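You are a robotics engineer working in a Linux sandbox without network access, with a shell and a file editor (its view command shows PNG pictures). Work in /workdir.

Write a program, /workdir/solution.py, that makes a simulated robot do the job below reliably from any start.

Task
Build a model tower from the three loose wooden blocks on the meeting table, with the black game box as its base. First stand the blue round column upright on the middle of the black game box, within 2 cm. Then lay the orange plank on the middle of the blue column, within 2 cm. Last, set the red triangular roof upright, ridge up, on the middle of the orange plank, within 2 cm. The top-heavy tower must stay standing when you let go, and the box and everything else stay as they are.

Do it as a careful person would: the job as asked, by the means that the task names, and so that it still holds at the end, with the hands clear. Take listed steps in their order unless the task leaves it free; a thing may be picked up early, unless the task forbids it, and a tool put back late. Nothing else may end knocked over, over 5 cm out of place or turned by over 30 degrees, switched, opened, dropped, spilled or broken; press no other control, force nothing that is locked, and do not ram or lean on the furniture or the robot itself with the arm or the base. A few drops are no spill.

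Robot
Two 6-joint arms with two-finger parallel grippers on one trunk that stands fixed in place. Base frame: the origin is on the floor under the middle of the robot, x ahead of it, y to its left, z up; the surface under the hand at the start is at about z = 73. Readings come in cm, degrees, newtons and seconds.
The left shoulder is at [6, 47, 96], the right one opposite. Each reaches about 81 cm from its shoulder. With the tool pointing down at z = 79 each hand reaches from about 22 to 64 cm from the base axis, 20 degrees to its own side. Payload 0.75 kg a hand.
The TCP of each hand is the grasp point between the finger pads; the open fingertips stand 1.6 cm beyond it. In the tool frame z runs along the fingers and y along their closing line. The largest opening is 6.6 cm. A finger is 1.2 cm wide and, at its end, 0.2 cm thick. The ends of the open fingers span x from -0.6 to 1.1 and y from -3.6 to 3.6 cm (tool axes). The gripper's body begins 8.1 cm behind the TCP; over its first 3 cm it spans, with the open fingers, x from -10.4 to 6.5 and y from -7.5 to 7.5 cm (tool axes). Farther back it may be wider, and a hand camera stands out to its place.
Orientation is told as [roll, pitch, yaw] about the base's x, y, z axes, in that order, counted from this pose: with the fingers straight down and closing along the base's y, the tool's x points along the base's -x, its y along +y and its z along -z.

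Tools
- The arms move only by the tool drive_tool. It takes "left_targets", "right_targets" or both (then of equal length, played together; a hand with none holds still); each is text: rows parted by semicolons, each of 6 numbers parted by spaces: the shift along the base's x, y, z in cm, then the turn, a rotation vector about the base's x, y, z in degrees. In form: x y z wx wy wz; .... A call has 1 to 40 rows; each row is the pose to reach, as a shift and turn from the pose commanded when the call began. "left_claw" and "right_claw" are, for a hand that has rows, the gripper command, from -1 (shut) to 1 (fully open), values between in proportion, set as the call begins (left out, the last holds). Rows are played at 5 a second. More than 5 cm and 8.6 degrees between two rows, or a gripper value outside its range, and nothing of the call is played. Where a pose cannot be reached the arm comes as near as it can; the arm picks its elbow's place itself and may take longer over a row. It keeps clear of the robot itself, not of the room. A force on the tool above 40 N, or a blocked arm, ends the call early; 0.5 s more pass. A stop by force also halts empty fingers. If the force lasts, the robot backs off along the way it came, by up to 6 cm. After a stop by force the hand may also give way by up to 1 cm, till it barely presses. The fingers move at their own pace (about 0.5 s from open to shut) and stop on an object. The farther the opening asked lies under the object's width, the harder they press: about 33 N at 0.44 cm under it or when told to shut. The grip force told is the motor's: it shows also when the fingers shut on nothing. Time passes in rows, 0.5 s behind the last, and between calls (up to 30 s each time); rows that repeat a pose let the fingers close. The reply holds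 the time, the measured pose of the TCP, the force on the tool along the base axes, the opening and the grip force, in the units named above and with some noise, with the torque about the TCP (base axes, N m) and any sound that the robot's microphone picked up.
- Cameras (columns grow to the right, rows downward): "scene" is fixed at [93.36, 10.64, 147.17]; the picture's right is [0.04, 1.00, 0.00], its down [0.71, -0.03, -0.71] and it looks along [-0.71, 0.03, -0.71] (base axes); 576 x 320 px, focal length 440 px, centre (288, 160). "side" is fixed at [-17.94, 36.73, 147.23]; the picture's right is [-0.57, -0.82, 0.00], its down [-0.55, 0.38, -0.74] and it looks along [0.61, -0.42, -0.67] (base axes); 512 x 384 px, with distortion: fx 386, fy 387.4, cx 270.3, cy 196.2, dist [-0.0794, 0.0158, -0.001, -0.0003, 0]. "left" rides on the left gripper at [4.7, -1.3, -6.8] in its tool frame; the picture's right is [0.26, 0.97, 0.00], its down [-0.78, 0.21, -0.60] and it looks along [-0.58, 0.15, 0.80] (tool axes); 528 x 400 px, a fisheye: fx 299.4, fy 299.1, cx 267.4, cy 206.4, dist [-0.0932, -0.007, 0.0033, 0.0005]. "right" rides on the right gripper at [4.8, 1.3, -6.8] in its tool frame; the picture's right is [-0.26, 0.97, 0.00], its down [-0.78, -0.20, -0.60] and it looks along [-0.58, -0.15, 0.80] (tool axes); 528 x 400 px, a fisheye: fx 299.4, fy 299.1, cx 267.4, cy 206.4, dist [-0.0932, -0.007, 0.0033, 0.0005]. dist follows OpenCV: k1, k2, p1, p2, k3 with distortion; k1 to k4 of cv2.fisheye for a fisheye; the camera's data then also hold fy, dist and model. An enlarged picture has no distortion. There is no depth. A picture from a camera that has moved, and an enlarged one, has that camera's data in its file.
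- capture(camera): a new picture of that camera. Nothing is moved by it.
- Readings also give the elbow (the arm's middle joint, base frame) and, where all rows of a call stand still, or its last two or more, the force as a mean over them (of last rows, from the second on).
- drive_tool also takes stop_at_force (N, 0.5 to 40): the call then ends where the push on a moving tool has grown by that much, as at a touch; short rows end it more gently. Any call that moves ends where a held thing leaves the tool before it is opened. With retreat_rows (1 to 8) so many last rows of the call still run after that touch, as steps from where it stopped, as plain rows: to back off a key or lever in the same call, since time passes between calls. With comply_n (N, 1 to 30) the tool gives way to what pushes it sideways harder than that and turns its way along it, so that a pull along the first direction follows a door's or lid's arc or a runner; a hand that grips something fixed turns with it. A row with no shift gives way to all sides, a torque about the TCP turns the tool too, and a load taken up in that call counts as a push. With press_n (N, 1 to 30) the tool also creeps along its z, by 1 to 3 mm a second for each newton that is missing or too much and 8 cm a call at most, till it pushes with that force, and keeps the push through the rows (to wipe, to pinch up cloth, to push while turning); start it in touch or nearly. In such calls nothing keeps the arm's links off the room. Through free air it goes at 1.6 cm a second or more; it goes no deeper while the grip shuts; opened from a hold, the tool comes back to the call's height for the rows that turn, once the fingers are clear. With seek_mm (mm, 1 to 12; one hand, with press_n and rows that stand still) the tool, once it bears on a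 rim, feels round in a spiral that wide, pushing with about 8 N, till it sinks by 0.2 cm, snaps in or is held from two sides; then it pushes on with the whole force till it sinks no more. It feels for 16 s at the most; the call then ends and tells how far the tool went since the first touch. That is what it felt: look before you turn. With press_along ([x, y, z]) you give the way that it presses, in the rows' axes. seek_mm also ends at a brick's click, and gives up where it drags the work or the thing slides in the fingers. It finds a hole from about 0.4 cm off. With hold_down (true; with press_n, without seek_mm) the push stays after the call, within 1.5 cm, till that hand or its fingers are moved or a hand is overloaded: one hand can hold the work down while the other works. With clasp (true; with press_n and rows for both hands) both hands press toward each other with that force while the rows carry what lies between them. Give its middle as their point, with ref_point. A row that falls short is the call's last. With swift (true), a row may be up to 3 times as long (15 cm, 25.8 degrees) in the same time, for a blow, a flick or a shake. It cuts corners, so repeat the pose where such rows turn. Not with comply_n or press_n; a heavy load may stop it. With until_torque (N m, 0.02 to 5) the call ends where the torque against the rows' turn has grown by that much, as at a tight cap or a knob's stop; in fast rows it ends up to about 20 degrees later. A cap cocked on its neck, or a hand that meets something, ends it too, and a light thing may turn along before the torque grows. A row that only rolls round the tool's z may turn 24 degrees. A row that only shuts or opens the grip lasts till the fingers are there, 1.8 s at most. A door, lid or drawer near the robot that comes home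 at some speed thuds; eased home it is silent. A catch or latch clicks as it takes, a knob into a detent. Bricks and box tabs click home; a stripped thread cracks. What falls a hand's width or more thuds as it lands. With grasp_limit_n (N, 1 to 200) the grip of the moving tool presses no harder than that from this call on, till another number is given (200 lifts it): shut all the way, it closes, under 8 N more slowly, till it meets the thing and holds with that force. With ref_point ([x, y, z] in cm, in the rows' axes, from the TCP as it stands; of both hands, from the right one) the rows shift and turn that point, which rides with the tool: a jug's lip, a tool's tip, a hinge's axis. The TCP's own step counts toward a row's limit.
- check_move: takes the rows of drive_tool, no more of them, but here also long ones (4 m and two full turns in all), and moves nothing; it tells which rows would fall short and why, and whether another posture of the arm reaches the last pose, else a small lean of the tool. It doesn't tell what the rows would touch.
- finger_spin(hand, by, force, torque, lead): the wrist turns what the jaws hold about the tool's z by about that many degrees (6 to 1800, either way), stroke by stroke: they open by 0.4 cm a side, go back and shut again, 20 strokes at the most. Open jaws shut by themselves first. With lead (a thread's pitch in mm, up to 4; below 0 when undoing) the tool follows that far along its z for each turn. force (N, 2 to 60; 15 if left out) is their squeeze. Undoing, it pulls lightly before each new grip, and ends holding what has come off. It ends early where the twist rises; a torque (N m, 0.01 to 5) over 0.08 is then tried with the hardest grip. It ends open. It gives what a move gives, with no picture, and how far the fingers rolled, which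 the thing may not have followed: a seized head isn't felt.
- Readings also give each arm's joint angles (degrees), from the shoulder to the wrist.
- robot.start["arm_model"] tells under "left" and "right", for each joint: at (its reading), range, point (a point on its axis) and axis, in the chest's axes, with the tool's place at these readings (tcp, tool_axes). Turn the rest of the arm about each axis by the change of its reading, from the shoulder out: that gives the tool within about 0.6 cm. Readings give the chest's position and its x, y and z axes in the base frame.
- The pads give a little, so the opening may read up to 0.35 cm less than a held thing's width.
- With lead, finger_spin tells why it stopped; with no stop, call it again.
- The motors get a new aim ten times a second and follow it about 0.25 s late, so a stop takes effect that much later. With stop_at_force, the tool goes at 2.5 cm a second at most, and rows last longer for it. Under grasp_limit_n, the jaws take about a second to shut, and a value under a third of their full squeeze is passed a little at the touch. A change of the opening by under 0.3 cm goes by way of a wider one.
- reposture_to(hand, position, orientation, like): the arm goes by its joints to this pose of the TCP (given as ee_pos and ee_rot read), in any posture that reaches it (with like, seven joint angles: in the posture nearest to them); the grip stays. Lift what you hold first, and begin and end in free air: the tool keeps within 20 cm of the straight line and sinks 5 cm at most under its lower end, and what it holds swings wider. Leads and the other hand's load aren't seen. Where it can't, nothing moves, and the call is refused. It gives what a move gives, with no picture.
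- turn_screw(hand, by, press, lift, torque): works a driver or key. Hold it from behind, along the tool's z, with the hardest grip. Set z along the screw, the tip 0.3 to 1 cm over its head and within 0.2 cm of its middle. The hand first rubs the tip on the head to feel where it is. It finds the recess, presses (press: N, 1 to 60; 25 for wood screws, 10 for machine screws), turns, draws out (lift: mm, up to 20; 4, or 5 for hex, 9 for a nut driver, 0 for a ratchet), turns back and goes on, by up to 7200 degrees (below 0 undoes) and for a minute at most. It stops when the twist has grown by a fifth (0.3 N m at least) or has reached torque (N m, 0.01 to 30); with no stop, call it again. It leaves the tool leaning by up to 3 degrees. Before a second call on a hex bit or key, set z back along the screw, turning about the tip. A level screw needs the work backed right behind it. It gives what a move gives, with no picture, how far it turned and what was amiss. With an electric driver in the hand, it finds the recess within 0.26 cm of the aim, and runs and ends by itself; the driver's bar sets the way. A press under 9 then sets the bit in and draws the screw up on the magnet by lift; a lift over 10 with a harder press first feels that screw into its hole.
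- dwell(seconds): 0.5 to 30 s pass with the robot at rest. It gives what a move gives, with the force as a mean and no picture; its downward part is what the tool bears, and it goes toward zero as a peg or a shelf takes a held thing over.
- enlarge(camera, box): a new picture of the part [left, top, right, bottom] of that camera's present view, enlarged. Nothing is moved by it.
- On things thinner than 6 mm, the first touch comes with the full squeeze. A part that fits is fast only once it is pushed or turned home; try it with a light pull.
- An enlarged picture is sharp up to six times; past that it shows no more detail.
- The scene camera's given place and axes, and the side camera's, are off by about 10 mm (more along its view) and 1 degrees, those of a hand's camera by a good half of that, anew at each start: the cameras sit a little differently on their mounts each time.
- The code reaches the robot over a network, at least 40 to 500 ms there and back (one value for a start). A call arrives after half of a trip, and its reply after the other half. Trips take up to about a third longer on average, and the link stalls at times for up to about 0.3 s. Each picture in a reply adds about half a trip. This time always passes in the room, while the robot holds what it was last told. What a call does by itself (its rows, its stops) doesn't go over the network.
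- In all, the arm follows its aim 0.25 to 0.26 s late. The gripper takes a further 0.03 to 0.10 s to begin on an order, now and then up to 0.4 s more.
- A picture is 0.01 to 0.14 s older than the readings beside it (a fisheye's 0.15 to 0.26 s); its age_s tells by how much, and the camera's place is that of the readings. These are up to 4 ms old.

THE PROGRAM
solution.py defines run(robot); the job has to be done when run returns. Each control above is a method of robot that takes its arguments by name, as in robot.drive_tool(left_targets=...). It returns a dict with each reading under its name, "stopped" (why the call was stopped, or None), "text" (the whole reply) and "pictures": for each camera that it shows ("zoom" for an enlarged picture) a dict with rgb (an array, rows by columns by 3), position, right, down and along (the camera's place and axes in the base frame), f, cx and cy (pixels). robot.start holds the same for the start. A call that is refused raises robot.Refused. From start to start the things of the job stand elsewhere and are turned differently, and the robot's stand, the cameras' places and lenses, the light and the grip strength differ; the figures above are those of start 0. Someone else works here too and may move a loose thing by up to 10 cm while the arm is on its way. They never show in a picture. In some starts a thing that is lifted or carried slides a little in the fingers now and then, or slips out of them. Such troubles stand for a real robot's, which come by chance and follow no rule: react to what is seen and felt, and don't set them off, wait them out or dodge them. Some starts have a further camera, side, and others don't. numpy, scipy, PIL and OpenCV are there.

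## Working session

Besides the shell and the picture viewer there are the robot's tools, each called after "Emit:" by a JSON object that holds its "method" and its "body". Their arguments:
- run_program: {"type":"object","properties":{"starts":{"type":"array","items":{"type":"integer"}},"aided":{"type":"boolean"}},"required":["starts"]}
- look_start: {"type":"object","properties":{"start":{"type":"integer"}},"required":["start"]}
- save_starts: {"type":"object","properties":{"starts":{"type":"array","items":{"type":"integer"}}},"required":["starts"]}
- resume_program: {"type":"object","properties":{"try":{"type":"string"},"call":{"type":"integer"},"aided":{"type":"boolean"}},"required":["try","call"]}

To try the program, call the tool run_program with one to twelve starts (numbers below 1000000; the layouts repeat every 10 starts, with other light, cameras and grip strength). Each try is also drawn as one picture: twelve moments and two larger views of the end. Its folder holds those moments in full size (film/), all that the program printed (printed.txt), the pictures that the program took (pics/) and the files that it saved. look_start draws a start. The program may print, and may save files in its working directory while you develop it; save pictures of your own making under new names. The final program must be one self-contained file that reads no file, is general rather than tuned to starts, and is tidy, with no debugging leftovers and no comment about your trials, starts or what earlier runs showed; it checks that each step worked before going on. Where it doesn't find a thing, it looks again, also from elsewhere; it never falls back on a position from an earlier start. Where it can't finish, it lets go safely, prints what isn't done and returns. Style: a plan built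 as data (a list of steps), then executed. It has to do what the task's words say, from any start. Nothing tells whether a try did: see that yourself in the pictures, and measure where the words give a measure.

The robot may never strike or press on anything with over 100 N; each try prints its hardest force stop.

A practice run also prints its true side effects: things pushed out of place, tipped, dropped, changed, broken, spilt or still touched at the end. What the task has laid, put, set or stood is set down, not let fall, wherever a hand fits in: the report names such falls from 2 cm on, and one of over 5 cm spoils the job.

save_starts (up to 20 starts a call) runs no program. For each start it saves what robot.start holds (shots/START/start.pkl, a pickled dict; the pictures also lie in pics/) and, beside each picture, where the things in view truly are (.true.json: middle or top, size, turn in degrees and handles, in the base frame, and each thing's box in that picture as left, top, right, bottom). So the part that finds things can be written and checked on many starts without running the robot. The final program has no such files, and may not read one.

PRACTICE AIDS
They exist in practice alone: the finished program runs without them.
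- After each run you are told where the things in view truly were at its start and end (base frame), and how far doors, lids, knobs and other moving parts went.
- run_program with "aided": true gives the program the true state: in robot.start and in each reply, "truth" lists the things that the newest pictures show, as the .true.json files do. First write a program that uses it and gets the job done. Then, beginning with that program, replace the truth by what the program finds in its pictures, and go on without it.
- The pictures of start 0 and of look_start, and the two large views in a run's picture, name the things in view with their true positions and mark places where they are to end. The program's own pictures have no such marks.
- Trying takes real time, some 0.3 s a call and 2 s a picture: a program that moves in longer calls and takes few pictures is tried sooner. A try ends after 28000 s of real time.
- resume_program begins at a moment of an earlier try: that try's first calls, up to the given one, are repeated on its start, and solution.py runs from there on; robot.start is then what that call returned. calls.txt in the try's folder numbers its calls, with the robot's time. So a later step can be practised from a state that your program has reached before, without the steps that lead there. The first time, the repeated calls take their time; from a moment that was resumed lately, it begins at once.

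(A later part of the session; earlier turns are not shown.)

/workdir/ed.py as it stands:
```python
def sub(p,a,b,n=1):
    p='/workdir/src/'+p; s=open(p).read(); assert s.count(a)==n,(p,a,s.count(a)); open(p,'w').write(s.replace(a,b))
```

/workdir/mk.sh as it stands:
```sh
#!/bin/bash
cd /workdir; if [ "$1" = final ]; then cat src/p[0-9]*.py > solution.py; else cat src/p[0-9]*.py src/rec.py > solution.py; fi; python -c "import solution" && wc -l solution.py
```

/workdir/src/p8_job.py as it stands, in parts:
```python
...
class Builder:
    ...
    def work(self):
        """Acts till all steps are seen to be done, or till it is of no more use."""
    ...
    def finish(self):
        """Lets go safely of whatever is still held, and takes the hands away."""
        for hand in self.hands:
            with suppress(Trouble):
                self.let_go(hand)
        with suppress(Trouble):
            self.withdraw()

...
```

```bash
cd /workdir; cat src/p6*.py src/p7*.py
```

```text
# ---------------------------------------------------------------- the arms

PINCH = np.array([0.35, 0.0, 1.1])      # where the fingertips grip, in the tool frame
WRIST = np.array([0.0, 0.0, -20.0])
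ARM_LENGTH = 60.6                       # from the shoulder to the wrist
FULLY_OPEN = 6.6
SAG = 2.0                               # how far the tool trails below its command when it rises
LEADS = (-1.2, -1.2, -1, -4, -4, -4), (1.2, 1.2, 3, 4, 4, 4)    # least and most by which it trails at rest
STAND_OFF = pose([1.5, 0, -8.0])        # from a grip to where the hand looks at it, in the tool frame
HAND_BODY = np.vstack([cuboid((-3.5, 0, 3.5), np.linspace(-7.5, 7.5, 6), (-12, -8.1)),
                       cuboid((-10.4, -7), (-3, 0, 3), (-14, -11, -8.1)),
                       cuboid((3.5, 6.2), (-3, 0, 3), (-10, -6.7)),
                       cuboid((-3.5, 3.5), (-3.5, 0, 3.5), (-23, -19, -15.5))])
FINGER_BODY = np.array([[-0.14, 0.3, 1.63], [0.87, 0.3, 1.63], [-1.0, 0.3, -0.7], [1.3, 1.3, -0.7],
                        [-1.8, 0.5, -3.0], [1.8, 2.3, -3.0], [-3.0, 0.8, -5.5], [3.0, 3.1, -5.5]])


def posture(shoulder, poses):
    """For poses of a tool: the arm's stretch, the wrist's three angles and points of the forearm."""
    wrist, fingers = apply(poses, WRIST), poses[..., :3, 2]
    line, stretch = unit(wrist - shoulder), norm(wrist - shoulder)
    level = unit(np.cross(UP, line))
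    bend = np.arccos(np.minimum(stretch / ARM_LENGTH, 1))[..., None]
    forearm = line * np.cos(bend) + np.cross(level, line) * np.sin(bend)
    hinge = unit(np.cross(forearm, fingers))
    angles = (angle_about(forearm, level, hinge), angle_about(hinge, forearm, fingers),
              angle_about(fingers, hinge, poses[..., :3, 1]))
    points = [wrist - back * forearm + 3 * (side * level - UP) for back in (5, 10, 15) for side in (-1, 1)]
    return stretch, angles, np.stack(points, -2)


def hand_pose(pinch, yaw, lean):
    """The tool's pose with the fingertips at a point, facing `yaw` and leaning forward by `lean`."""
    return pose(pinch, rot([0, 0, yaw]) @ rot([0, -lean, 0]) @ FINGERS_DOWN) @ pose(-PINCH)


def blend(start, end, shares, anchor=PINCH, spin=0.0):
    """Poses between two poses; the anchor goes straight, and `spin` adds a full turn either way."""
    yaw = wrap(bearing(end[:3, 1]) - bearing(start[:3, 1])) + spin
    rest = turn_of(rot([0, 0, -yaw]) @ end[:3, :3] @ start[:3, :3].T)
    shares = np.asarray(shares, float)[:, None]
    axes = rot(shares * yaw * UP) @ rot(shares * rest) @ start[:3, :3]
    return pose((1 - shares) * apply(start, anchor) + shares * apply(end, anchor), axes) @ pose(-anchor)


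def paced(path, stride, turn):
    """The path in even steps, no longer than `stride` cm and `turn` degrees."""
    steps = np.array([step_between(*pair) for pair in zip(path, path[1:])])
    ticks = np.r_[0, np.cumsum(np.maximum(norm(steps[:, :3]) / stride, norm(steps[:, 3:]) / turn) + 1e-6)]
    count = int(np.ceil(ticks[-1]))
    places = np.interp(np.linspace(0, ticks[-1], count + 1), ticks, np.arange(len(path)))
    starts = np.minimum(places.astype(int), len(steps) - 1)
    return np.array([moved(path[start], steps[start] * share)
                     for start, share in zip(starts, places - starts)])


class Errors:
    """How a tool lies against its reading: by a lasting part, and one that changes with the posture."""

    LASTING = (0.6, 0.6, 0.3, 2.0, 2.3, 1.2, 4.0)   # a shift; turns about the arm's axes and the tool's z
    PASSING = (0.4, 0.4, 0.35, 1.1, 1.1, 1.1)
    MEMORY = 40.0                                   # the way over which the passing part is forgotten

    def __init__(self, shoulder):
        self.shoulder = shoulder
        self.unknown = doubt_of(self.LASTING + self.PASSING)
        self.values, self.covariance = np.zeros(len(self.unknown)), self.unknown

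    def step(self, tool):
        return self._effect(tool) @ self.values

    def doubt(self, tool):
        return self._effect(tool) @ self.covariance @ self._effect(tool).T

    def learn(self, tool, correction, doubt):
        """Takes in a correction of the tool's pose, and the doubt that remains after it."""
        gain = self.covariance @ self._effect(tool).T @ np.linalg.inv(self.doubt(tool))
        self.values = self.values + gain @ correction
        self.covariance = self.covariance + gain @ (doubt - self.doubt(tool)) @ gain.T

    def fade(self, step):
        """Allows for a move of the tool."""
        way = 0.5 + norm(step[:3]) + 0.3 * norm(step[3:])
        kept = np.repeat([1, np.exp(-way / self.MEMORY)], [len(self.LASTING), len(self.PASSING)])
        self.values = kept * self.values
        self.covariance = np.outer(kept, kept) * self.covariance + (1 - kept ** 2) * self.unknown

    def _effect(self, tool):
        ahead = unit((apply(tool, WRIST) - self.shoulder) * [1, 1, 0])
        axes = np.array([ahead, np.cross(UP, ahead), UP, tool[:3, 2]])
        turns = np.hstack([np.radians(np.cross(axes, 12 * tool[:3, 2])), axes])
        return np.hstack([np.eye(6, 3), turns.T, np.eye(6)])


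class Hand:
    """One arm with its gripper and camera. Its poses are true ones, as far as pictures have told."""

    def __init__(self, robot, side):
        self.robot, self.side = robot, side
        self.sign = 1 if side == "left" else -1
        self.shoulder = np.array([6.0, 47.0 * self.sign, 96.0])
        self.errors = Errors(self.shoulder)
        self.lead = np.zeros(6)         # of the command against the reading
        self.load = None                # the block that it holds
        self.hold = None                # that block's pose in the tool frame
        self.parked = False
        self.reading = np.eye(4)
        self._read(robot.start)
        self.last_view = None
        self.mount = None
        self.mounts = []                # the camera's place as judged from pictures of the open fingers

    @property
    def pose(self):
        return moved(self.reading, self.errors.step(self.reading))

    @property
    def doubt(self):
        return self.errors.doubt(self.reading)

    @property
    def play(self):
        """How far the tool may lie beside where it is believed to."""
        return np.sqrt(np.trace(self.doubt[:2, :2]))

    def learn(self, view):
        """Takes in where a view of its camera has shown the tool to be."""
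        correction = step_between(self.reading, view.carrier) - self.errors.step(self.reading)
        self.errors.learn(self.reading, correction, view.doubt)

    def calibrate(self, picture):
        told = inverse(self.reading) @ told_pose(picture)
        mount, support = fit_mount(picture, told, self.opening)
        self.mounts.append((step_between(told, mount), support ** 8))
        steps, weights = zip(*self.mounts)
        self.mount = moved(told, np.average(steps, 0, np.add(weights, 1e-6)))

    def capture(self):
        self._read(self.robot.dwell(seconds=0.5))
        self._check_load()
        return self.robot.capture(camera=self.side)["pictures"][self.side]

    def view(self, picture, screens):
        view = self.last_view = View(picture, self.pose, self.doubt, self.mount)
        view.screens, view.held = screens, (self.load, self.hold) if self.load else None
        Fingers(self.opening).cover(view)
        return view

    def follow(self, path):
        """Moves along a path through free air, and comes to rest on or a little above its end."""
        path = paced(path, *((1.6, 5.0) if self.load else (2.5, 7.0)))
        start = moved(self.reading, self.lead)
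        leads = np.outer(np.linspace(1, 0, len(path)), self.lead * [1, 1, 0, 1, 1, 1]) + [0, 0, SAG, 0, 0, 0]
        commands = [moved(self._as_read(frame), lead) for frame, lead in zip(path, leads)]
        for first in range(0, len(commands), 24):
            batch = commands[first:first + 24]
            self._drive([step_between(start, command) for command in batch])
            start = batch[-1]
            if norm(self.reading[:3, 3] - start[:3, 3]) > 5:
                raise Trouble(f"the {self.side} arm fell short of its path")

    def ease(self, goal, stride=1.0, tolerance=0.15, tries=3):
        """Closes in on a pose in short steps, each corrected by the readings, unless it has sunk past it."""
        count = int(np.ceil(norm(apply(goal, PINCH) - apply(self.pose, PINCH)) / stride + 1e-6))
        shares = np.minimum(np.arange(count + tries) + 1, count) / count
        for index, stage in enumerate(blend(self.pose, goal, shares)):
            miss = step_between(self.reading, self._as_read(stage))
            if index >= count and (miss[2] > 0.3 or norm(miss[:3]) < tolerance and norm(miss[3:]) < 1.2):
                break
            if norm(miss[:3]) > stride + 5:
                raise Trouble(f"the {self.side} arm does not follow")
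            rows = int(max(norm(miss[:3]) / 1.0, norm(miss[3:]) / 3.0)) + 1
            self._drive([miss * (row + 1) / rows for row in range(rows)])

    def touch_down(self, gap, patience=1.0):
        """Sinks till the held block is felt to rest, and says whether it does.

        Friction holds the arm up as well, so before the gap is closed the command has to go on
        in vain by as much as `patience`.
        """
        floor, pressed = self.reading[2, 3] - gap, 0.0
        while self.reading[2, 3] > floor - 1.4:
            height = self.reading[2, 3]
            step = np.clip(height - floor - 0.1, 0.2, 0.4)
            self._drive([np.r_[-step * UP, 0, 0, 0]])
            sunk = height - self.reading[2, 3]
            pressed = pressed + step - sunk if sunk < step / 2 else 0.0
            if pressed > (patience if self.reading[2, 3] > floor + 0.15 else 0.1):
                if pressed > 0.45:
                    self._drive([np.r_[(pressed - 0.2) * UP, 0, 0, 0]])
                return True
        return False

    def wipe(self, shift):
        """Sinks till it pushes lightly on what is below, keeps that up through a shift, and rises."""
        shares = np.clip(np.arange(-14, 26) / 24, 0, 1)
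        self._drive(np.outer(shares, np.r_[shift, 0, 0, 0]), press_n=5, press_along=[0, 0, -1])
        self._drive(np.outer(range(2, 9, 2), np.r_[UP, 0, 0, 0]))
        self.lead[2] = SAG

    def back_off(self):
        self.follow(np.array([self.pose, self.pose @ STAND_OFF]))

    def shut(self):
        self._drive(np.zeros((5, 6)), claw=-1)

    def take_up(self, block, frame):
        """Notes that it holds a block that lay in this pose; the fingers have squared and centred it."""
        hold = inverse(self.pose) @ frame
        across = hold[:3, 1] * np.sign(hold[1, 1] or 1)
        turn = unit(np.cross(across, [0, 1, 0])) * np.degrees(np.arccos(min(across[1], 1)))
        middle = apply(hold, block.middle) * [1, 0, 1]
        self.load, self.hold = block, pose(middle, rot(turn) @ hold[:3, :3]) @ pose(-block.middle)

    def release(self):
        self.load = self.hold = None
        self._drive(np.zeros((4, 6)), claw=1)

    def _as_read(self, true_pose):
        return moved(true_pose, -self.errors.step(true_pose))

    def _drive(self, rows, claw=None, **order):
        command = moved(moved(self.reading, self.lead), rows[-1])
        order[f"{self.side}_targets"] = "; ".join(" ".join(f"{value:.3f}" for value in row) for row in rows)
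        if claw is not None:
            order[f"{self.side}_claw"] = claw
        self.parked = False
        try:
            reply = self.robot.drive_tool(**order)
        except self.robot.Refused as refusal:
            raise Trouble(f"a move was refused: {refusal}") from refusal
        self._read(reply)
        self.lead = np.zeros(6) if reply["stopped"] else np.clip(step_between(self.reading, command), *LEADS)
        self._check_load()
        if reply["stopped"]:
            raise Trouble(f"the {self.side} arm was stopped: {reply['stopped']}")

    def _check_load(self):
        if self.load and self.opening < 1.5:
            lost, self.load, self.hold = self.load, None, None
            raise Dropped(lost, self.pose[:3, 3])

    def _read(self, reply):
        turn = Rotation.from_euler("xyz", reply[f"{self.side}_ee_rot"], degrees=True).as_matrix()
        before, self.reading = self.reading, pose(reply[f"{self.side}_ee_pos"], turn @ FINGERS_DOWN)
        self.errors.fade(step_between(before, self.reading))
        self.opening = float(reply[f"{self.side}_grip_width"])


# ---------------------------------------------------------------- choosing grips and paths

UNFIT = 100.0                           # the cost of anything that can't be done
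RELAY_COST = 4.0                        # of putting a block down on the way and gripping it anew
AWKWARD = 16.0                          # the cost beyond which a block is rather slid nearer first
HOVER = 4.0                             # how high over its place a block is first held


def excess(value, fine, limit, weight):
    """A cost that grows from nothing at `fine` to `weight` at `limit`, past which it is unfit."""
    share = np.maximum((value - fine) / (limit - fine), 0)
    return weight * share ** 2 + UNFIT * (share > 1)


@dataclass
class Leg:
    """One stage of a block's way to the tower."""
    deed: str                   # to "carry" it, to "slide" it or to "tip over" it
    hand: Hand
    block: Block
    grip: np.ndarray            # the tool in the block's frame as the deed begins
    spot: np.ndarray            # a pose on the table to bring it into, if any
    cost: float


class Planner:
    """Weighs poses of a hand by the arm's reach and by their distance from things."""

    def __init__(self, hands, poses, room):
        self.hands, self.poses, self.room = hands, poses, room
        self.unrest = 0.0               # chance in the costs, so that what has failed is tried otherwise
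        self.dice = np.random.default_rng(0)

    def cost(self, hand, tools, aside=None):
        """The cost of each pose of the tool. `aside` is a block that the fingers are meant to reach."""
        stretch, (roll, pitch, twist), forearm = posture(hand.shoulder, tools)
        cost = (excess(stretch, 53.5, 59.5, 4.3) + excess(stretch, 58.3, 59.5, 6) + excess(stretch, 32, 26, 2)
                + excess(abs(roll), 45, 100, 2) + excess(pitch, 30, 14, 2) + excess(pitch, 105, 120, 2)
                + excess(abs(twist), 40, 168, 0.8))
        chosen = cost < UNFIT
        tools = tools[chosen]
        fingers = FINGER_BODY + [0, FULLY_OPEN / 2, 0]
        fingers = apply(tools, np.vstack([fingers, fingers * [1, -1, 1]]))
        body = apply(tools, HAND_BODY)
        extra = excess(self._gap(body, aside), 3.5, 0.8, 2) + excess(self._gap(fingers, aside), 1.5, 0.1, 1.2)
        danger = self.room.danger_at(np.concatenate([fingers, body], -2)).max(-1)
        extra += 12 * danger ** 1.5 + UNFIT * (danger > 0.85)
        extra += 3 * self.room.danger_at(forearm[chosen]).max(-1) ** 1.5
        cost[chosen] += extra
        return cost

    def _gap(self, points, aside=None):
        gap = points[..., 2].min(-1) - TABLE_Z
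        for block, frame in self.poses.items():
            if block is not aside:
                gap = np.minimum(gap, block.gap(frame, points).min(-1))
        return gap

    def approach_cost(self, hand, tools, block, putting):
        """The cost of taking a block at each pose of the tool, or of putting it down there."""
        cost = np.full(tools.shape[:-2], 3 * UNFIT)
        lean = tilt_of(-tools[..., :3, 2])
        possible = (lean < 56) & (abs(tools[..., 2, 1]) < 0.2)
        tools = tools[possible]
        stages = [tools, tools @ STAND_OFF] + [moved(tools, HOVER * UP)] * putting
        costs = np.array([self.cost(hand, stage, block) for stage in stages])
        cost[possible] = 0.6 * costs[0] + 0.4 * costs.max(0) + 0.6 * (lean[possible] / 45) ** 4
        return cost

    def places(self, block, base):
        """The poses of a block on the middle of its base, and the cost of each."""
        middle = apply(self.poses[base], [0, 0, base.height])
        yaws = np.arange(0, 360, 10.0)
        frames = pose(middle, rot(np.outer(yaws + bearing(self.poses[base][:3, 0]), UP)))
        cost = 1.0 * np.sin(np.radians(yaws)) ** 2 * (base is PLANK)
        return (frames @ block.flips[:, None]).reshape(-1, 4, 4), np.tile(cost, len(block.flips))

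    @staticmethod
    def grips(block):
        """Grips across the block's width at every lean, and their costs; square and central is best."""
        skews = [0] if block.round else [0, -12, 12, -22, 22, -32, 32]
        grips, costs = [], []
        for (along, height), skew, lean in product(block.pinches, skews, np.arange(-180, 180, 7.5)):
            if skew == 0 or abs(lean) < 56:
                slant = np.sin(np.radians(2 * lean))        # leaning fingers need more room
                pinch = [along, 0.6 * slant * np.sin(np.radians(skew)), height + 0.2 * abs(slant)]
                grips.append(hand_pose(pinch, skew, lean))
                costs.append(0.8 * along + 0.4 * (skew != 0) + abs(skew) / 9)
        return np.array(grips), np.array(costs)

    def next_leg(self, block, base):
        """The best next thing to do with a block to get it onto its base; with no base, out of the way."""
        legs = self._nudges(block) if block.on_side(self.poses[block]) else self._carries(block, base)
        if block is PLANK and all(leg.cost > AWKWARD for leg in legs):
            legs += self._slides(block)
        if not any(leg.cost < UNFIT for leg in legs):
            raise Trouble(f"neither hand can get at the {block.name} and take it to its place")
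        return min(legs, key=lambda leg: leg.cost)

    def _carries(self, block, base):
        """The carry to the tower; and those to spots of the table, if that may make the rest much easier."""
        grips, grip_cost = self.grips(block)
        takes = self._costs(block, self.poses[block], grips, False) + grip_cost
        legs, puts = [], np.zeros((len(self.hands), len(grips)))
        if base:
            frames, frame_cost = self.places(block, base)
            puts = np.array([self.approach_cost(hand, frames[:, None] @ grips, block, True)
                             for hand in self.hands])
            puts = (puts + frame_cost[:, None]).min(1) + 1.5 * abs(apply(grips, PINCH)[:, 0])
            legs.append(self._leg("carry", block, grips, takes + puts[:, None]))
        if takes.min() < UNFIT and all(leg.cost > RELAY_COST + 1 for leg in legs):
            for spot, tilts in self._table_poses(block):
                level = self._costs(block, spot, grips, True).min(1)
                onward = (level + grip_cost + puts).min() + RELAY_COST
                legs.append(self._leg("carry", block, grips, takes + level[:, None] + onward, spot))
                for tilt in tilts:
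                    tilted = block.tilted(spot, tilt)
                    there = self._costs(block, tilted, grips, True).min(1) + abs(tilt) / 10
                    legs.append(self._leg("carry", block, grips, takes + there[:, None] + onward, tilted))
                    puts = np.minimum(puts, there + onward)
        return legs

    def _slides(self, block):
        """The ways to slide a flat block, by fingertips on its trailing half, to where it can be gripped."""
        frame, (grips, grip_cost) = self.poses[block], self.grips(block)
        choices = list(product((0, 2.3), range(0, 360, 15), (0, 25, 40, 53)))
        touches = np.array([hand_pose([along, 0, block.height + 2.5], *turn) for along, *turn in choices])
        before = self._costs(block, frame, touches, False) + [0.5 * along for along, *_ in choices]
        legs = []
        for length, heading in product((5, 10), range(0, 360, 30)) if abs(frame[2, 2]) > 0.9 else ():
            direction = rot(heading * UP)[:, 0]
            way = np.array([moved(frame, cm * direction) for cm in range(1, length + 1)])
            gaps = np.min([other.gap(there, apply(way, block.cores)).min(-1)
                           for other, there in self.poses.items() if other is not block], 0)
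            if gaps.min() > 1 and self.room.on_table(apply(way[-1], block.corners)).all():
                onward = (self._costs(block, way[-1], grips, False) + grip_cost).min()
                onward += RELAY_COST + excess(gaps.mean(), 4, 1, 3)
                costs = np.maximum(before, self._costs(block, way[-1], touches, False)) + onward
                legs.append(self._leg("slide", block, touches, costs, way[-1]))
                legs[-1].grip[1, 3] -= 0.9 * direction @ frame[:3, 1]
        return legs

    def _nudges(self, block):
        """Where an open finger stands ready to push a block that lies on its side over onto its foot."""
        beside = pose([0, 1.2, block.height + 0.8 - FULLY_OPEN / 2], rot([-90, 0, 0]))
        grips = beside @ [hand_pose(np.zeros(3), *turn) for turn in product((0, 180), range(-45, 46, 15))]
        return [self._leg("tip over", block, grips, self._costs(block, self.poses[block], grips, False))]

    def _costs(self, block, frame, grips, putting):
        """The costs by hand, by pose that looks like this one, and by grip."""
        tools = block.alike(frame)[:, None] @ grips
        return np.array([self.approach_cost(hand, tools, block, putting) for hand in self.hands])

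    def _leg(self, deed, block, grips, costs, spot=None):
        costs = self._stirred(costs)
        side, source, choice = np.unravel_index(np.argmin(costs), costs.shape)
        grip = block.alike(np.eye(4))[source] @ grips[choice]
        return Leg(deed, self.hands[side], block, grip, spot, costs.min())

    def _table_poses(self, block):
        """Poses to put a block down in on the way, each with the tilts from which it may settle into it.

        A tumbled block may have to be turned farther than a wrist allows in one go.
        """
        frame = self.poses[block]
        spots = self.room.spots({other: there for other, there in self.poses.items() if other is not block})
        reach = np.max([norm(spots - hand.shoulder) for hand in self.hands], 0)
        spots = spots[np.argsort(reach + 0.3 * norm(spots - frame[:3, 3]))[:60]]
        yaws = [0] if block.round else range(0, 180, 30)
        if abs(frame[2, 2]) > 0.9:
            return [(block.resting(0, spot, yaw), []) for spot in spots[::2] for yaw in yaws]
        tilts = [] if block.round else [-60, -40, 40, 60]
        return [(block.resting(rest, spot, yaw), [] if rest else tilts)
                for rest in (0, 1) for spot in spots[::6] for yaw in (range(0, 360, 45) if rest else yaws)]

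    def aside(self, block, near):
        """Steady poses for a block that is only to be put down on the table, and the cost of each."""
        choices = product(range(len(block.rests)), self.room.spots(self.poses)[::3], range(0, 360, 30))
        frames = np.array([block.resting(*choice) for choice in choices]).reshape(-1, 4, 4)
        frames = frames[apply(frames, block.middle)[:, 2] < TABLE_Z + 3]
        cost = 0.05 * norm(frames[:, :2, 3] - near[:2]) + 5.0 * (frames[:, 2, 2] < 0.9)
        return (frames @ block.flips[:, None]).reshape(-1, 4, 4), np.tile(cost, len(block.flips))

    def best_place(self, hand, frames, frame_cost=0.0):
        """Of the poses for the block in the hand, the handiest; None if none can be reached."""
        tools = frames @ inverse(hand.hold)
        yaw = wrap(bearing(tools[:, :3, 1]) - bearing(hand.pose[:3, 1]))
        cost = self.approach_cost(hand, tools, hand.load, True) + frame_cost + 0.3 * abs(yaw) / 180
        return frames[np.argmin(self._stirred(cost))] if np.any(cost < UNFIT) else None

    def vantage(self, hand, base, tool):
        """A pose beside this one from which the hand's camera sees a base past the held block."""
        side = unit(tool[:3, 1] * [1, 1, 0])
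        stands = np.array([moved(tool, across * side + ahead * np.cross(side, UP))
                           for across in (-9, -6, 6, 9) for ahead in (-3, 0, 3, 6)])
        view, shown = copy(hand.last_view), []
        for view.carrier in stands:
            shown.append(base.looks(view, self.poses[base])[0])
        way = norm(stands[:, :3, 3] - hand.pose[:3, 3])
        return stands[np.argmin(self._stirred(self.cost(hand, stands) - 4 * np.array(shown) + 0.03 * way))]

    def _stirred(self, cost):
        return cost + self.unrest * self.dice.random(cost.shape)

    def route(self, hand, goal):
        """The best path to a pose: up or back, across at some height, straight or in a bow, and down."""
        start, shares = hand.pose, np.linspace(0, 1, 25)
        side = np.cross(UP, unit(goal[:3, 3] - start[:3, 3]))
        heights = np.arange(min(apply(start, PINCH)[2], apply(goal, PINCH)[2]), 104, 2.5)
        paths = []
        for back, spin, anchor in product((0, 6), (0, 360, -360), (PINCH, WRIST)):
            direct = blend(start @ pose(-back * UP), goal, shares, anchor, spin)
            if abs(np.diff(posture(hand.shoulder, direct)[1][2])).max() > 180:
                continue
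            for bow, height in product((0, -7, 7, -14, 14), heights if len(heights) else [0]):
                across = direct.copy()
                across[:, :3, 3] += bow * np.outer(np.sin(np.pi * shares), side)
                across[:, 2, 3] += np.maximum(0, height - apply(across, PINCH)[:, 2])
                across = self._within_reach(hand, across)
                paths.append(np.concatenate([blend(start, direct[0], [0, 0.5]),
                                             blend(direct[0], across[0], [0, 0.33, 0.67]),
                                             across, blend(across[-1], goal, [0.33, 0.67, 1])]))
        if not paths:
            raise Trouble(f"the {hand.side} wrist can't turn that far")
        paths = np.array(paths)
        cost = self.cost(hand, paths)
        front = apply(paths, [PINCH + [0, 3.5, 0.5], PINCH + [0, -3.5, 0.5]])
        if hand.load:
            front = apply(paths @ hand.hold, hand.load.cores[::len(hand.load.cores) // 30])
            cost += 12 * self.room.danger_at(front).max(-1) ** 1.5
        cost += excess(self._gap(front), 3.5, -0.5, 8)
        travelled = np.cumsum(norm(np.diff(apply(paths, [PINCH, WRIST]), axis=1)).mean(-1), -1)
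        steps = np.diff(travelled, prepend=0)
        set_out = np.logical_or.accumulate(cost[:, 1:] < UNFIT, -1) & (travelled > 3) | (travelled > 10)
        amid = set_out & (travelled < travelled[:, -1:] - 3)
        total = 0.04 * np.sum((cost[:, 1:] + 0.6) * steps, -1) + 0.3 * np.max(cost[:, 1:] * amid, -1)
        best = np.argmin(total)
        if np.max(cost[best, 1:] * amid[best]) >= UNFIT:
            raise Trouble(f"there is no free path for the {hand.side} hand")
        return paths[best]

    @staticmethod
    def _within_reach(hand, tools):
        line = apply(tools, WRIST) - hand.shoulder
        pulled = tools.copy()
        pulled[:, :2, 3] -= np.maximum(0, norm(line) - 58.0)[:, None] * unit(line[:, :2])
        return pulled
```

```bash
cd /workdir; cat src/p8*.py; cat src/rec.py src/mess.py src/force_slide.py
```

```text
# ---------------------------------------------------------------- looking

CAMERA_SLACK = (0.7, 0.7, 0.7, 0.6, 0.6, 0.6)       # of a fixed camera's told place
FIT_SLACK = (0.15, 0.15, 0.15, 0.5, 0.5, 0.5)       # between fits of different things in one picture
HOLD_SLACK = np.array([0.8, 0.3, 0.8, 4.0, 15.0, 10.0])
# how a held block may have slid ahead and down, and swung between the fingers; the plainest first
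SLIPS = sorted(product((0, -0.9, 0.9), (0, 0.9, 1.8, 2.7, -0.9), (0, -20, 20, -40, 40)), key=np.count_nonzero)


class Scene:
    """What is known of the things on the table, and the ways to look at them."""

    def __init__(self, robot, hands):
        self.robot, self.hands = robot, hands
        self.poses = {PLATE: np.eye(4)}     # of all that is known and in no hand
        self.room = Room()
        self.cameras = {name: (told_pose(picture), doubt_of(CAMERA_SLACK))
                        for name, picture in robot.start["pictures"].items() if name not in ("left", "right")}
        self.clues = {block: Clues() for block in LOOSE}

    def survey(self, pictures=None):
        """Looks for the box and the blocks with all cameras."""
        views = self._fixed_views(pictures)
        for hand in self.hands:
            picture = pictures[hand.side] if pictures else hand.capture()
            if len(hand.mounts) < 3 and hand.opening > FULLY_OPEN - 0.2:
                hand.calibrate(picture)
            views[hand.side] = hand.view(picture, self.poses)
        self._locate_box(views)
        if BOX not in self.poses:
            return
        for hand in self.hands:
            hand.learn(views[hand.side])
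        for view in views.values():
            view.doubt = doubt_of(FIRM)
        for block in reversed(LOOSE):
            if not any(hand.load is block for hand in self.hands) and not self.bears_load(block):
                believed = self.poses.pop(block, None)
                tops = [self.top_of(base) for base in (COLUMN, PLANK) if base in self.poses]
                frame = find_block(list(views.values()), block, self.poses[BOX], tops, believed,
                                   self.clues[block])
                if frame is not None:
                    self.poses[block] = frame
        for view in views.values():
            self.room.add(view)

    def look(self, hand):
        """A view of a hand's camera, which also tells how the hand lies and how it holds its load."""
        picture = hand.capture()
        if hand.load:
            self._find_load(hand, picture)
        view = hand.view(picture, self.poses)
        in_view = len(LID.edges(view, self.poses[BOX], 3).points)
        aligned = align(view, self.poses[BOX]) if in_view >= 30 else None
        if aligned is None and in_view >= 80:
            aligned = self._locate_box({**self._fixed_views(), hand.side: view})[hand.side]
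        hand.learn(aligned or view)
        return aligned or view

    def inspect(self, hand, block):
        """Takes a close look at a block, and says whether it lies about where it was believed to."""
        view = self.look(hand)
        view.doubt = view.doubt + doubt_of(FIT_SLACK)
        believed = self.poses[block]
        sighting = sight(view, block, [believed], 0.7)
        if sighting.credit < 0.7:
            turns = [0] if block.stands_round(believed) else [0, -12, 12, -24, 24]
            wider = sight(view, block, [moved(believed, [0, 0, 0, 0, 0, turn]) for turn in turns], 2.8)
            sighting = max(sighting, wider, key=lambda each: each.credit)
        if sighting.credit < 0.45:
            return False
        self.poses[block], self.clues[block].last_place = sighting.pose, sighting.pose[:3, 3]
        hand.learn(sighting.view)
        return True

    def top_of(self, block):
        """The middle of a block's top."""
        frame = self.poses[block]
        return np.r_[apply(frame, block.middle)[:2], apply(frame, block.corners)[:, 2].max()]

    def offset(self, block, base):
        """How far a block stands from the middle of a base; infinite unless it is upright on it."""
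        if block not in self.poses or base not in self.poses:
            return np.inf
        miss = self.poses[block][:3, 3] - self.top_of(base)
        upright = tilt_of(self.poses[block][:3, 2]) < 10 and abs(miss[2]) < 0.5
        return norm(miss[:2]) if upright else np.inf

    def bears_load(self, block):
        return any(self.offset(other, block) < 3 for other in LOOSE)

    def _fixed_views(self, pictures=None):
        views = {name: View((pictures or self.robot.capture(camera=name)["pictures"])[name], *camera)
                 for name, camera in self.cameras.items()}
        for view in views.values():
            view.screens = self.poses
        return views

    def _locate_box(self, views):
        """Takes the box to be where the surest views show it, and corrects the views' places by it."""
        believed = self.poses.get(BOX)
        lids = {name: lid for name, view in views.items() if (lid := find_lid(view, believed))}
        if lids:
            first = next(iter(lids.values())).pose
            weights = [1 / np.trace(lid.doubt[:2, :2]) for lid in lids.values()]
            steps = [step_between(first, lid.pose) for lid in lids.values()]
            seen, margin = moved(first, np.average(steps, 0, weights)), 0.7 + 4 / np.sqrt(sum(weights))
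            if believed is None:
                self.poses[BOX] = seen
            elif norm(apply(seen, BOX.corners) - apply(believed, BOX.corners)).max() > margin:
                print("The box has been moved.")
                for block, frame in self.poses.items():
                    if block is not PLATE and frame[2, 3] > LID_Z - 0.5:
                        self.poses[block] = seen @ inverse(believed) @ frame
        for name, view in views.items() if BOX in self.poses else ():
            lid = lids.get(name)
            start = self.poses[BOX] @ inverse(lid.pose) @ lid.view.carrier if lid else None
            views[name] = align(view, self.poses[BOX], start) or view
        self.cameras = {name: (views[name].carrier, views[name].doubt) for name in self.cameras}
        return views

    def _find_load(self, hand, picture):
        """Fits the held block, which may have slid or swung between the fingers."""
        block, view = hand.load, View(picture, np.eye(4), mount=hand.mount)
        Fingers(hand.opening).cover(view)
        believed = hand.hold @ pose(block.middle)

        def merit(result):
            change = step_between(believed, result.pose)
            return (result.found - 0.3 * (result.sought - result.found)
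                    - min(8, 8 * norm(change[:3]) + 0.5 * norm(change[3:])))

        best = fit(view, Centred(block), believed, HOLD_SLACK / 8, narrowing(8))
        down = -hand.pose[2, :3] * [1, 0, 1]
        for ahead, drop, swing in SLIPS:
            slide = ahead * np.cross([0, 1, 0], down) + drop * down
            start = pose(PINCH + slide, rot([0, swing, 0])) @ pose(-PINCH) @ believed
            best = max(best, fit(view, Centred(block), start, HOLD_SLACK, narrowing(30, 6)), key=merit)
            if best.support > 0.85:
                break
        if best.support < 0.4:
            raise Trouble(f"the {block.name} can't be made out between the fingers")
        hand.hold = best.pose @ pose(-block.middle)


class Centred:
    """A block with its frame in its middle."""

    def __init__(self, block):
        self.block = block

    def edges(self, view, frame, reach):
        return self.block.edges(view, frame @ pose(-self.block.middle), reach)


# ---------------------------------------------------------------- the job

@dataclass(frozen=True)
class Step:
    text: str
    block: Block
    base: Block


PLAN = [Step("stand the blue column on the middle of the black game box", COLUMN, BOX),
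        Step("lay the orange plank on the middle of the blue column", PLANK, COLUMN),
        Step("set the red roof, ridge up, on the middle of the orange plank", ROOF, PLANK)]
MOST_ACTIONS = 100
# where a hand looks from when a thing isn't found: fingertips, facing and lean, as for the left hand
LOOKOUTS = [((33, 20, 99), -25, 0), ((33, 14, 97), -70, -25),
            ((36, 26, 99), 15, -15), ((42, 14, 97), -20, 20)]


class Builder:
    """Carries out the steps of a plan."""

    def __init__(self, robot, plan):
        self.plan = plan
        self.hands = [Hand(robot, "left"), Hand(robot, "right")]
        self.scene = Scene(robot, self.hands)
        self.poses = self.scene.poses
        self.planner = Planner(self.hands, self.poses, self.scene.room)
        self.setbacks = 0                   # troubles since the last grip
        self.look_due = False               # whether all has to be looked over before the next grip
        self.scene.survey(robot.start["pictures"])

    def work(self):
        """Acts till all steps are seen to be done, or till it is of no more use."""
        troubles = Counter()
        for _ in range(MOST_ACTIONS):
            steps = self.open_steps()
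            if not steps and not self.look_due:
                return
            try:
                self.act(steps[0] if steps else None)
            except Trouble as trouble:
                print(f"Trouble: {trouble}.")
                troubles[str(trouble)] += 1
                if isinstance(trouble, Dropped):
                    self.scene.clues[trouble.block].last_place = trouble.place
                if troubles[str(trouble)] == trouble.most_repeats:
                    return
                self.setbacks, self.look_due = self.setbacks + 1, True
                self.planner.unrest = 3.0 * (troubles[str(trouble)] - 1) / trouble.most_repeats

    def finish(self):
        """Lets go safely of whatever is still held, and takes the hands away."""
        for hand in self.hands:
            with suppress(Trouble):
                self.let_go(hand)
        with suppress(Trouble):
            self.withdraw()

    def open_steps(self):
        """The steps from the first on whose block does not stand well on its base."""
        for index, step in enumerate(self.plan):
            if self.scene.offset(step.block, step.base) > (1.6 if self.scene.bears_load(step.block) else 1.0):
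                return self.plan[index:]
        return []

    def act(self, step):
        """Does the next thing toward a step: it sets a block down, looks round, or fetches a block."""
        hand = next((hand for hand in self.hands if hand.load), None)
        if hand:
            if hand.load is not step.block or self.setbacks >= 3 or not self.stack(hand, step.base):
                self.let_go(hand)
        elif self.look_due:
            self.look_round()
        elif BOX not in self.poses or step.block not in self.poses:
            self.seek(step.block if BOX in self.poses else BOX)
        elif stray := self._stray(step):
            self.fetch(stray, None)
        else:
            self.fetch(step.block, step.base)

    def look_round(self):
        self.withdraw()
        self.scene.survey()
        self.look_due = False

    def seek(self, thing):
        """Looks for a thing from ever more places."""
        for ((x, y, z), yaw, lean), hand in product(LOOKOUTS, self.hands):
            goal = hand_pose([x, y * hand.sign, z], yaw * hand.sign, lean)
            if BOX not in self.poses or self.planner.cost(hand, goal[None])[0] < 2:
                self.travel(hand, goal)
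                self.scene.survey()
            if thing in self.poses:
                return
        raise Hopeless(f"the {thing.name} is nowhere to be seen")

    def fetch(self, block, base):
        """Takes a block up for its base, or brings it into a pose from which that can be done."""
        leg = self.planner.next_leg(block, base)
        if self.reach(leg):
            {"carry": self.carry, "slide": self.slide, "tip over": self.tip_over}[leg.deed](leg)

    def reach(self, leg):
        """Brings the open fingers round a block; False if it lies so that a new plan is needed."""
        hand, block = leg.hand, leg.block
        planned = self.poses[block]
        self.travel(hand, planned @ leg.grip @ STAND_OFF)
        for turn, height in enumerate((3.0, 0.0, 0.0, 0.0)):
            found = self.scene.inspect(hand, block)
            change = step_between(planned, self.poses[block])
            if not found or norm(change[:3]) > 2.5 or norm(change[3:]) > 15:
                if turn:
                    hand.back_off()
                if found:
                    return False
                self.scene.clues[block].decoys.append(self.poses[block][:3, 3])
                raise Trouble(f"the {block.name} is not where it was seen")
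            goal = moved(self.poses[block] @ leg.grip, height * UP)
            if not height and norm(apply(goal, PINCH) - apply(hand.pose, PINCH)) < 0.35:
                break
            hand.ease(goal)
        return True

    def carry(self, leg):
        """Grips a block, checks by the opening and by a look that it is held, and takes it to its spot."""
        hand, block = leg.hand, leg.block
        hand.shut()
        if not block.width - 0.7 < hand.opening < 6.2:
            hand.release()
            hand.back_off()
            raise Trouble(f"the fingers did not close on the {block.name}")
        hand.take_up(block, self.poses.pop(block))
        self.setbacks = 0
        self.scene.look(hand)
        if leg.spot is not None:
            self.put_on_table(hand, block.alike(leg.spot))

    def slide(self, leg):
        """Slides a block over the table with a light push of the fingertips on its top."""
        hand, block = leg.hand, leg.block
        start = self.poses[block][:3, 3]
        hand.shut()
        hand.wipe((leg.spot[:3, 3] - start) * [1, 1, 0])
        self.poses[block] = leg.spot
        self.look_round()
        if block in self.poses and norm((self.poses[block][:3, 3] - start)[:2]) < 2:
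            raise Trouble(f"the {block.name} did not slide along")

    def tip_over(self, leg):
        """Pushes the top of a block with the finger that is next to it, till it settles on its foot."""
        hand, block = leg.hand, leg.block
        frame = self.poses.pop(block)
        beyond = apply(inverse(frame) @ hand.pose, PINCH)[2] - block.height / 2
        hand.follow(np.array([hand.pose, moved(hand.pose, 4.0 * np.sign(beyond) * frame[:3, 2] + 1.5 * UP)]))
        hand.back_off()
        self.look_round()
        if block in self.poses and block.on_side(self.poses[block]):
            raise Trouble(f"the {block.name} did not tip over")

    def stack(self, hand, base):
        """Sets the held block on the middle of a base; False if the hand can't get there."""
        frame = self.planner.best_place(hand, *self.planner.places(hand.load, base))
        if frame is None:
            return False
        stood = self.poses[base]
        if base is not BOX:
            self.travel(hand, self.planner.vantage(hand, base, moved(frame @ inverse(hand.hold), HOVER * UP)))
            if not self.scene.inspect(hand, base):
                self.scene.survey()
            if base not in self.poses or norm((self.poses[base] - stood)[:3, 3]) > 0.5 + hand.play:
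                raise Trouble(f"the {base.name} is no longer where it was put")
            self.poses[base] = stood
        self.put(hand, base, inverse(stood) @ frame)
        self.look_due |= not self.open_steps()
        return True

    def put_on_table(self, hand, frames, frame_cost=0.0):
        frame = self.planner.best_place(hand, frames, frame_cost)
        if frame is None:
            raise Trouble(f"there is no place to put the {hand.load.name} down")
        self.put(hand, PLATE, frame)

    def let_go(self, hand):
        """Puts a hand's load on a free spot of the table; failing that, on whatever is under it."""
        if hand.load:
            with suppress(Trouble):
                self.put_on_table(hand, *self.planner.aside(hand.load, hand.pose[:3, 3]))
        if hand.load:
            self.look_due = True
            gap = apply(hand.pose @ hand.hold, hand.load.corners)[:, 2].min() - TABLE_Z
            if not hand.touch_down(gap, 3.2):
                hand.follow(np.array([hand.pose, moved(hand.pose, 2 * HOVER * UP)]))
                raise Trouble(f"there is nothing under the {hand.load.name}")
            hand.release()
            hand.back_off()

    def put(self, hand, base, place):
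        """Sets the held block down in a pose that is given in the frame of a base, and checks on it."""
        block = hand.load
        self.travel(hand, moved(self.poses[base] @ place @ inverse(hand.hold), HOVER * UP))
        gap = self._steer(hand, base, place)
        if gap is None or not hand.touch_down(gap):
            hand.follow(np.array([hand.pose, moved(hand.pose, HOVER * UP)]))
            raise Trouble(f"the {block.name} could not be brought onto its place")
        landed, level = hand.pose @ hand.hold, apply(self.poses[base] @ place, block.corners)[:, 2].min()
        self.poses[block] = block.settled(landed, level)
        hand.release()
        hand.back_off()
        self.look_due |= not self.scene.inspect(hand, block)

    def _steer(self, hand, base, place):
        """Brings the held block close over its place, and tells the gap left; None if that fails."""
        block = hand.load
        for turn in range(7):
            self.scene.look(hand)
            frame, now = self.poses[base] @ place, hand.pose @ hand.hold
            miss = norm((apply(frame, block.middle) - apply(now, block.middle))[:2])
            gap = apply(now, block.corners)[:, 2].min() - apply(frame, block.corners)[:, 2].min()
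            tilt = tilt_of(now[:3, :3] @ frame[2, :3])
            unsure = base is not PLATE and hand.play > 0.5
            if unsure or miss > 3 or tilt > 15 or (gap < 0.2 and miss > 0.6):
                return None
            if gap < 0.9 and (gap < 0.2 or miss < 0.25 + 0.05 * turn and tilt < 2 + 0.5 * turn):
                return gap
            height = 1.5 if gap > 2.2 or miss > 1 or tilt > 6 else min(gap, 0.6)
            hand.ease(moved(frame @ inverse(hand.hold), height * UP))
        return None

    def _stray(self, step):
        """The topmost of the blocks of later steps that lie in the way of the tower."""
        later = [each.block for each in self.plan[self.plan.index(step) + 1:] if each.block in self.poses]
        strays = [block for block in later if norm(self.poses[block][:2, 3] - self.poses[BOX][:2, 3]) < 8
                  or self.scene.offset(block, step.block) < 3]
        return max(strays, key=lambda block: self.scene.top_of(block)[2], default=None)

    def travel(self, hand, goal):
        for other in self.hands:
            if other is not hand:
                self.park(other)
        hand.follow(self.planner.route(hand, goal))

    def park(self, hand):
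        if not hand.parked and not hand.load:
            if hand.opening < FULLY_OPEN - 0.3:
                hand.release()
            stands = np.array([hand_pose([25, y * hand.sign, 101], -55 * hand.sign, 0) for y in (38, 34, 30)])
            stand = stands[np.argmin(self.planner.cost(hand, stands) + [0, 0.5, 1])]
            hand.follow(self.planner.route(hand, stand))
            hand.parked = True

    def withdraw(self):
        for hand in self.hands:
            self.park(hand)


def run(robot):
    builder = Builder(robot, PLAN)
    try:
        builder.work()
    finally:
        builder.finish()
    for step in builder.open_steps():
        print(f"Not done: {step.text}.")


# ================================================================ development recorder
import pickle, time, traceback, sys
np.set_printoptions(precision=2, suppress=True, linewidth=200)
LOG = []; TRUTH = {}; CLOCK = [0]; LAST = {}
NAMES = {'toy column': COLUMN, 'toy plank': PLANK, 'toy roof': ROOF, 'game box': BOX}
class Rec:
    def __init__(s, r): s._r = r; s.start = r.start; s.Refused = r.Refused
    def __getattr__(s, k):
        f = getattr(s._r, k)
        def g(**a):
            rep = f(**a); CLOCK[0] += 1
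            LOG.append(('call', k, a, rep if k == 'capture' else {n: v for n, v in rep.items() if n != 'pictures'}))
            if 'truth' in rep and k == 'capture':
                TRUTH.clear(); TRUTH.update({NAMES[t['name']]: t for t in rep['truth'] if t['name'] in NAMES and (t['name'] != 'game box' or t['size'][0] == 28)})
            if k != 'capture' and rep.get('pictures'): LAST['pics'] = LAST.get('pics', 0) + 1
            if k == 'drive_tool' and (rep.get('sound') or 'heard' in rep['text']): say('   sound', rep.get('sound'), [l for l in rep['text'].split('\n') if 'heard' in l])
            return rep
        return g
def say(*a): print('%3d' % CLOCK[0], *a, flush=True)
def _desc(h, t):
    st, an, _ = posture(h.shoulder, t); yaw = bearing(t[:3, 1]) - 90; lean = np.degrees(np.arcsin(t[:3, 2] @ rot([0, 0, yaw])[:, 0]))
    return f'{apply(t, PINCH).round(1)} yaw {wrap(yaw):.0f} lean {lean:.0f} d {st:.1f} q {np.round(an)}'
def _cmp(sc, block, frame):
    if block not in TRUTH: return ''
    t = TRUTH[block]; c = apply(frame, (block.low + block.high) / 2)
    if BOX in TRUTH:
        b = TRUTH[BOX]; c = apply(pose([*b['centre'][:2], 77], rot([0, 0, b['yaw']])) @ inverse(sc.poses[BOX]), c)
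    return f"err{'' if BOX in TRUTH else '(abs)'} {c - t['centre']} tilt {tilt_of(frame[:3, 2]):.1f}/{t['tilt']}"
def wrapm(cls, name, after):
    f = getattr(cls, name)
    def g(self, *a, **k):
        r = f(self, *a, **k); after(self, r, *a, **k); return r
    setattr(cls, name, g)
_fit = fit
def fit(view, shape, *a, **k):
    r = _fit(view, shape, *a, **k); LAST.setdefault(type(shape).__name__, []).append((r.found, r.sought)); return r
_sight = sight
def sight(*a):
    r = _sight(*a); LAST.setdefault('sight', []).append(r); return r
_look = Scene.look
def look(sc, hand):
    for k in ('Lid', 'Centred', 'sight', 'Block'): LAST[k] = []
    st = dict(side=hand.side, errors=(hand.errors.values, hand.errors.covariance), mount=hand.mount, load=hand.load and hand.load.name, hold=hand.hold, poses={b.name: p for b, p in sc.poses.items()})
    try: r = _look(sc, hand)
    finally:
        st.update(reading=hand.reading, opening=hand.opening, after=hand.pose, doubt=hand.doubt, hold2=hand.hold); LOG.append(('look', st))
    e = hand.errors.step(hand.reading); roll = e[3:] @ hand.reading[:3, 2]
    say(f'   look {hand.side[0]} lid', ' '.join('%d/%d' % x for x in LAST['Lid'][:3]) + '.' * len(LAST['Lid'][3:]), f'roll {roll:.1f} off {e[:3].round(1)} {(e[3:] - roll * hand.reading[:3, 2]).round(1)} sd {np.trace(hand.doubt[:2, :2]) ** .5:.2f}',
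        f'load {[round(float(a / max(b, 1)), 2) for a, b in LAST["Centred"][:2]]} max {max(a / max(b, 1) for a, b in LAST["Centred"]):.2f} of {len(LAST["Centred"])} w {hand.opening:.2f} mid {apply(hand.hold, hand.load.middle)} ' + _cmp(sc, hand.load, hand.pose @ hand.hold) if hand.load else '')
    return r
Scene.look = look
def _insp(sc, r, hand, block):
    s = max(LAST['sight'], key=lambda s: s.credit); LOG.append(('inspect', block.name, s.pose, s.view.carrier, s.credit))
    say(f'     inspect {block.name} {r} credit {s.credit:.2f} shown {s.shown:.2f} pinch {apply(inverse(s.pose) @ hand.pose, PINCH)}', _cmp(sc, block, s.pose))
wrapm(Scene, 'inspect', _insp)
wrapm(Scene, 'survey', lambda sc, r, *a: (LOG.append(('survey', {b.name: p for b, p in sc.poses.items()}, sc.cameras, [(h.pose, h.mount, h.opening) for h in sc.hands])), say('survey', {b.name[-6:]: (p[:3, 3].round(1).tolist(), round(bearing(p[:3, 0])), round(tilt_of(p[:3, 2]))) for b, p in sc.poses.items() if b is not PLATE}, 'cpu', round(time.process_time()))))
wrapm(Planner, 'next_leg', lambda pl, leg, *a: say(f'LEG {leg.deed} {leg.block.name} {leg.hand.side} cost {leg.cost:.1f} along {abs(apply(leg.grip, PINCH)[0]):.0f} skew {0 if leg.block.round else wrap(bearing(leg.grip[:3, 1]) - 90, 180):.0f}', _desc(leg.hand, pl.poses[leg.block] @ leg.grip), '' if leg.spot is None else f'RELAY {leg.spot[:2, 3]}'))
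wrapm(Hand, 'wipe', lambda h, r, s: say('   wiped', s, apply(h.pose, PINCH), LOG[-2][3][h.side + '_ee_pos'], LOG[-2][3][h.side + '_ft_force']))
wrapm(Planner, 'best_place', lambda pl, f, hand, *a: say('  place', None if f is None else _desc(hand, f @ inverse(hand.hold))))
wrapm(Planner, 'vantage', lambda pl, f, hand, base, tool: say('  vantage', (f - tool)[:3, 3]))
wrapm(Planner, 'route', lambda pl, p, hand, goal: (LOG.append(('route', hand.side, p)), say(f'  route {hand.side[0]} worst {pl.cost(hand, p[3:-2]).max():.1f} top {apply(p, PINCH)[:, 2].max():.0f}')))
wrapm(Hand, 'ease', lambda h, r, goal, *a, **k: say('     eased, miss', step_between(h.pose, goal).round(2)))
wrapm(Hand, 'shut', lambda h, r: say('   shut', h.opening))
_td = Hand.touch_down
def td(h, gap, *a):
    p = h.pose; r = _td(h, gap, *a); say(f'   touch_down {r} gap {gap:.2f} moved', step_between(p, h.pose)); return r
Hand.touch_down = td
wrapm(Builder, 'put', lambda b, r, *a: say('  PUT', [round(float(b.scene.offset(s.block, s.base)), 2) for s in PLAN]))
_run = run
def run(robot):
    LOG.append(('start', robot.start))
    try: _run(Rec(robot))
    except Exception: traceback.print_exc(file=sys.stdout)
    finally:
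        say('cpu', round(time.process_time()), 'extra pics', LAST.get('pics'))
        pickle.dump(LOG, open('log.pkl', 'wb'))


# ================================================================ practice: tumble the blocks first
def lay(b, block, tilt=None, model=None):
    pl = b.planner; grips, gc = pl.grips(block)
    keep = np.array([abs(g[1, 1]) > .99 for g in grips]); grips, gc = grips[keep], gc[keep]
    takes = pl._costs(block, block.alike(b.poses[block]), grips, False) + gc
    spots = pl.room.spots({o: f for o, f in b.poses.items() if o is not block})
    spots = spots[np.argsort(norm(spots - b.poses[block][:3, 3]) + norm(spots - [40, 0, 73]))[:16:2]]
    legs = []
    for s in spots:
        for yaw in range(0, 360, 45):
            f = block.tilted(block.resting(0, s, yaw), tilt)
            legs.append(pl._leg(block, grips, takes + pl._costs(block, block.alike(f), grips, True).min(1)[:, None], f))
    leg = pl._fittest(legs, block); say('LAY', block.name, leg.cost)
    if b.reach(leg):
        b.grip(leg.hand, block); b.put_on_table(leg.hand, block.alike(leg.spot)); return True

def mess(robot):
    b = Builder(robot, PLAN)
    for block in (ROOF, PLANK, COLUMN):
        for _ in range(3):
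            try:
                if lay(b, block, 90): break
            except Trouble as t:
                say('mess trouble', t); b.finish(); b.look_round()
    b.look_round()
    say('=========== MESS DONE')
    b.scene.clues = {block: Clues() for block in LOOSE}
    b.work(); b.finish(); print(b.open_steps())
_run = mess

# ================================================================ practice: slide the plank first, then stop
def force(robot):
    b = Builder(robot, PLAN)
    for _ in range(3):
        try:
            if b.look_due: b.look_round()
            leg = min(b.planner._slides(PLANK), key=lambda l: l.cost); say('SLIDE', leg.cost, leg.spot[:2, 3], _desc(leg.hand, b.poses[PLANK] @ leg.grip))
            if leg and b.reach(leg): b.slide(leg)
        except Trouble as t:
            say('trouble', t); b.look_due = True
    b.finish()
_run = force
```

```bash
cd /workdir; cp -r src src_v4; cat > /tmp/e1.py <<'EOF'
from ed import sub
sub('p8_job.py', '''    try:
        builder.work()
    finally:
        builder.finish()
    for step''', '''    try:
        builder.work()
    except (ArithmeticError, LookupError, ValueError) as error:
        print(f"Trouble: {error!r}.")
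    builder.finish()
    for step''')
EOF
PYTHONPATH=. python /tmp/e1.py; ./mk.sh; awk 'length > 110 {print FILENAME": "FNR}' src/p*.py; python -m pyflakes solution.py 2>/dev/null | head; ls runs
```

```text
1843 solution.py
002_start0
003_start5
005_start0
006_start0
006_start1
007_start2
007_start3
007_start4
007_start5
008_start6
008_start7
008_start8
008_start9
009_start10
009_start15
010_start40
010_start41
010_start42
010_start43
010_start44
010_start45
010_start46
010_start47
010_start48
010_start49
011_start56
011_start58
012_start53
012_start56
```

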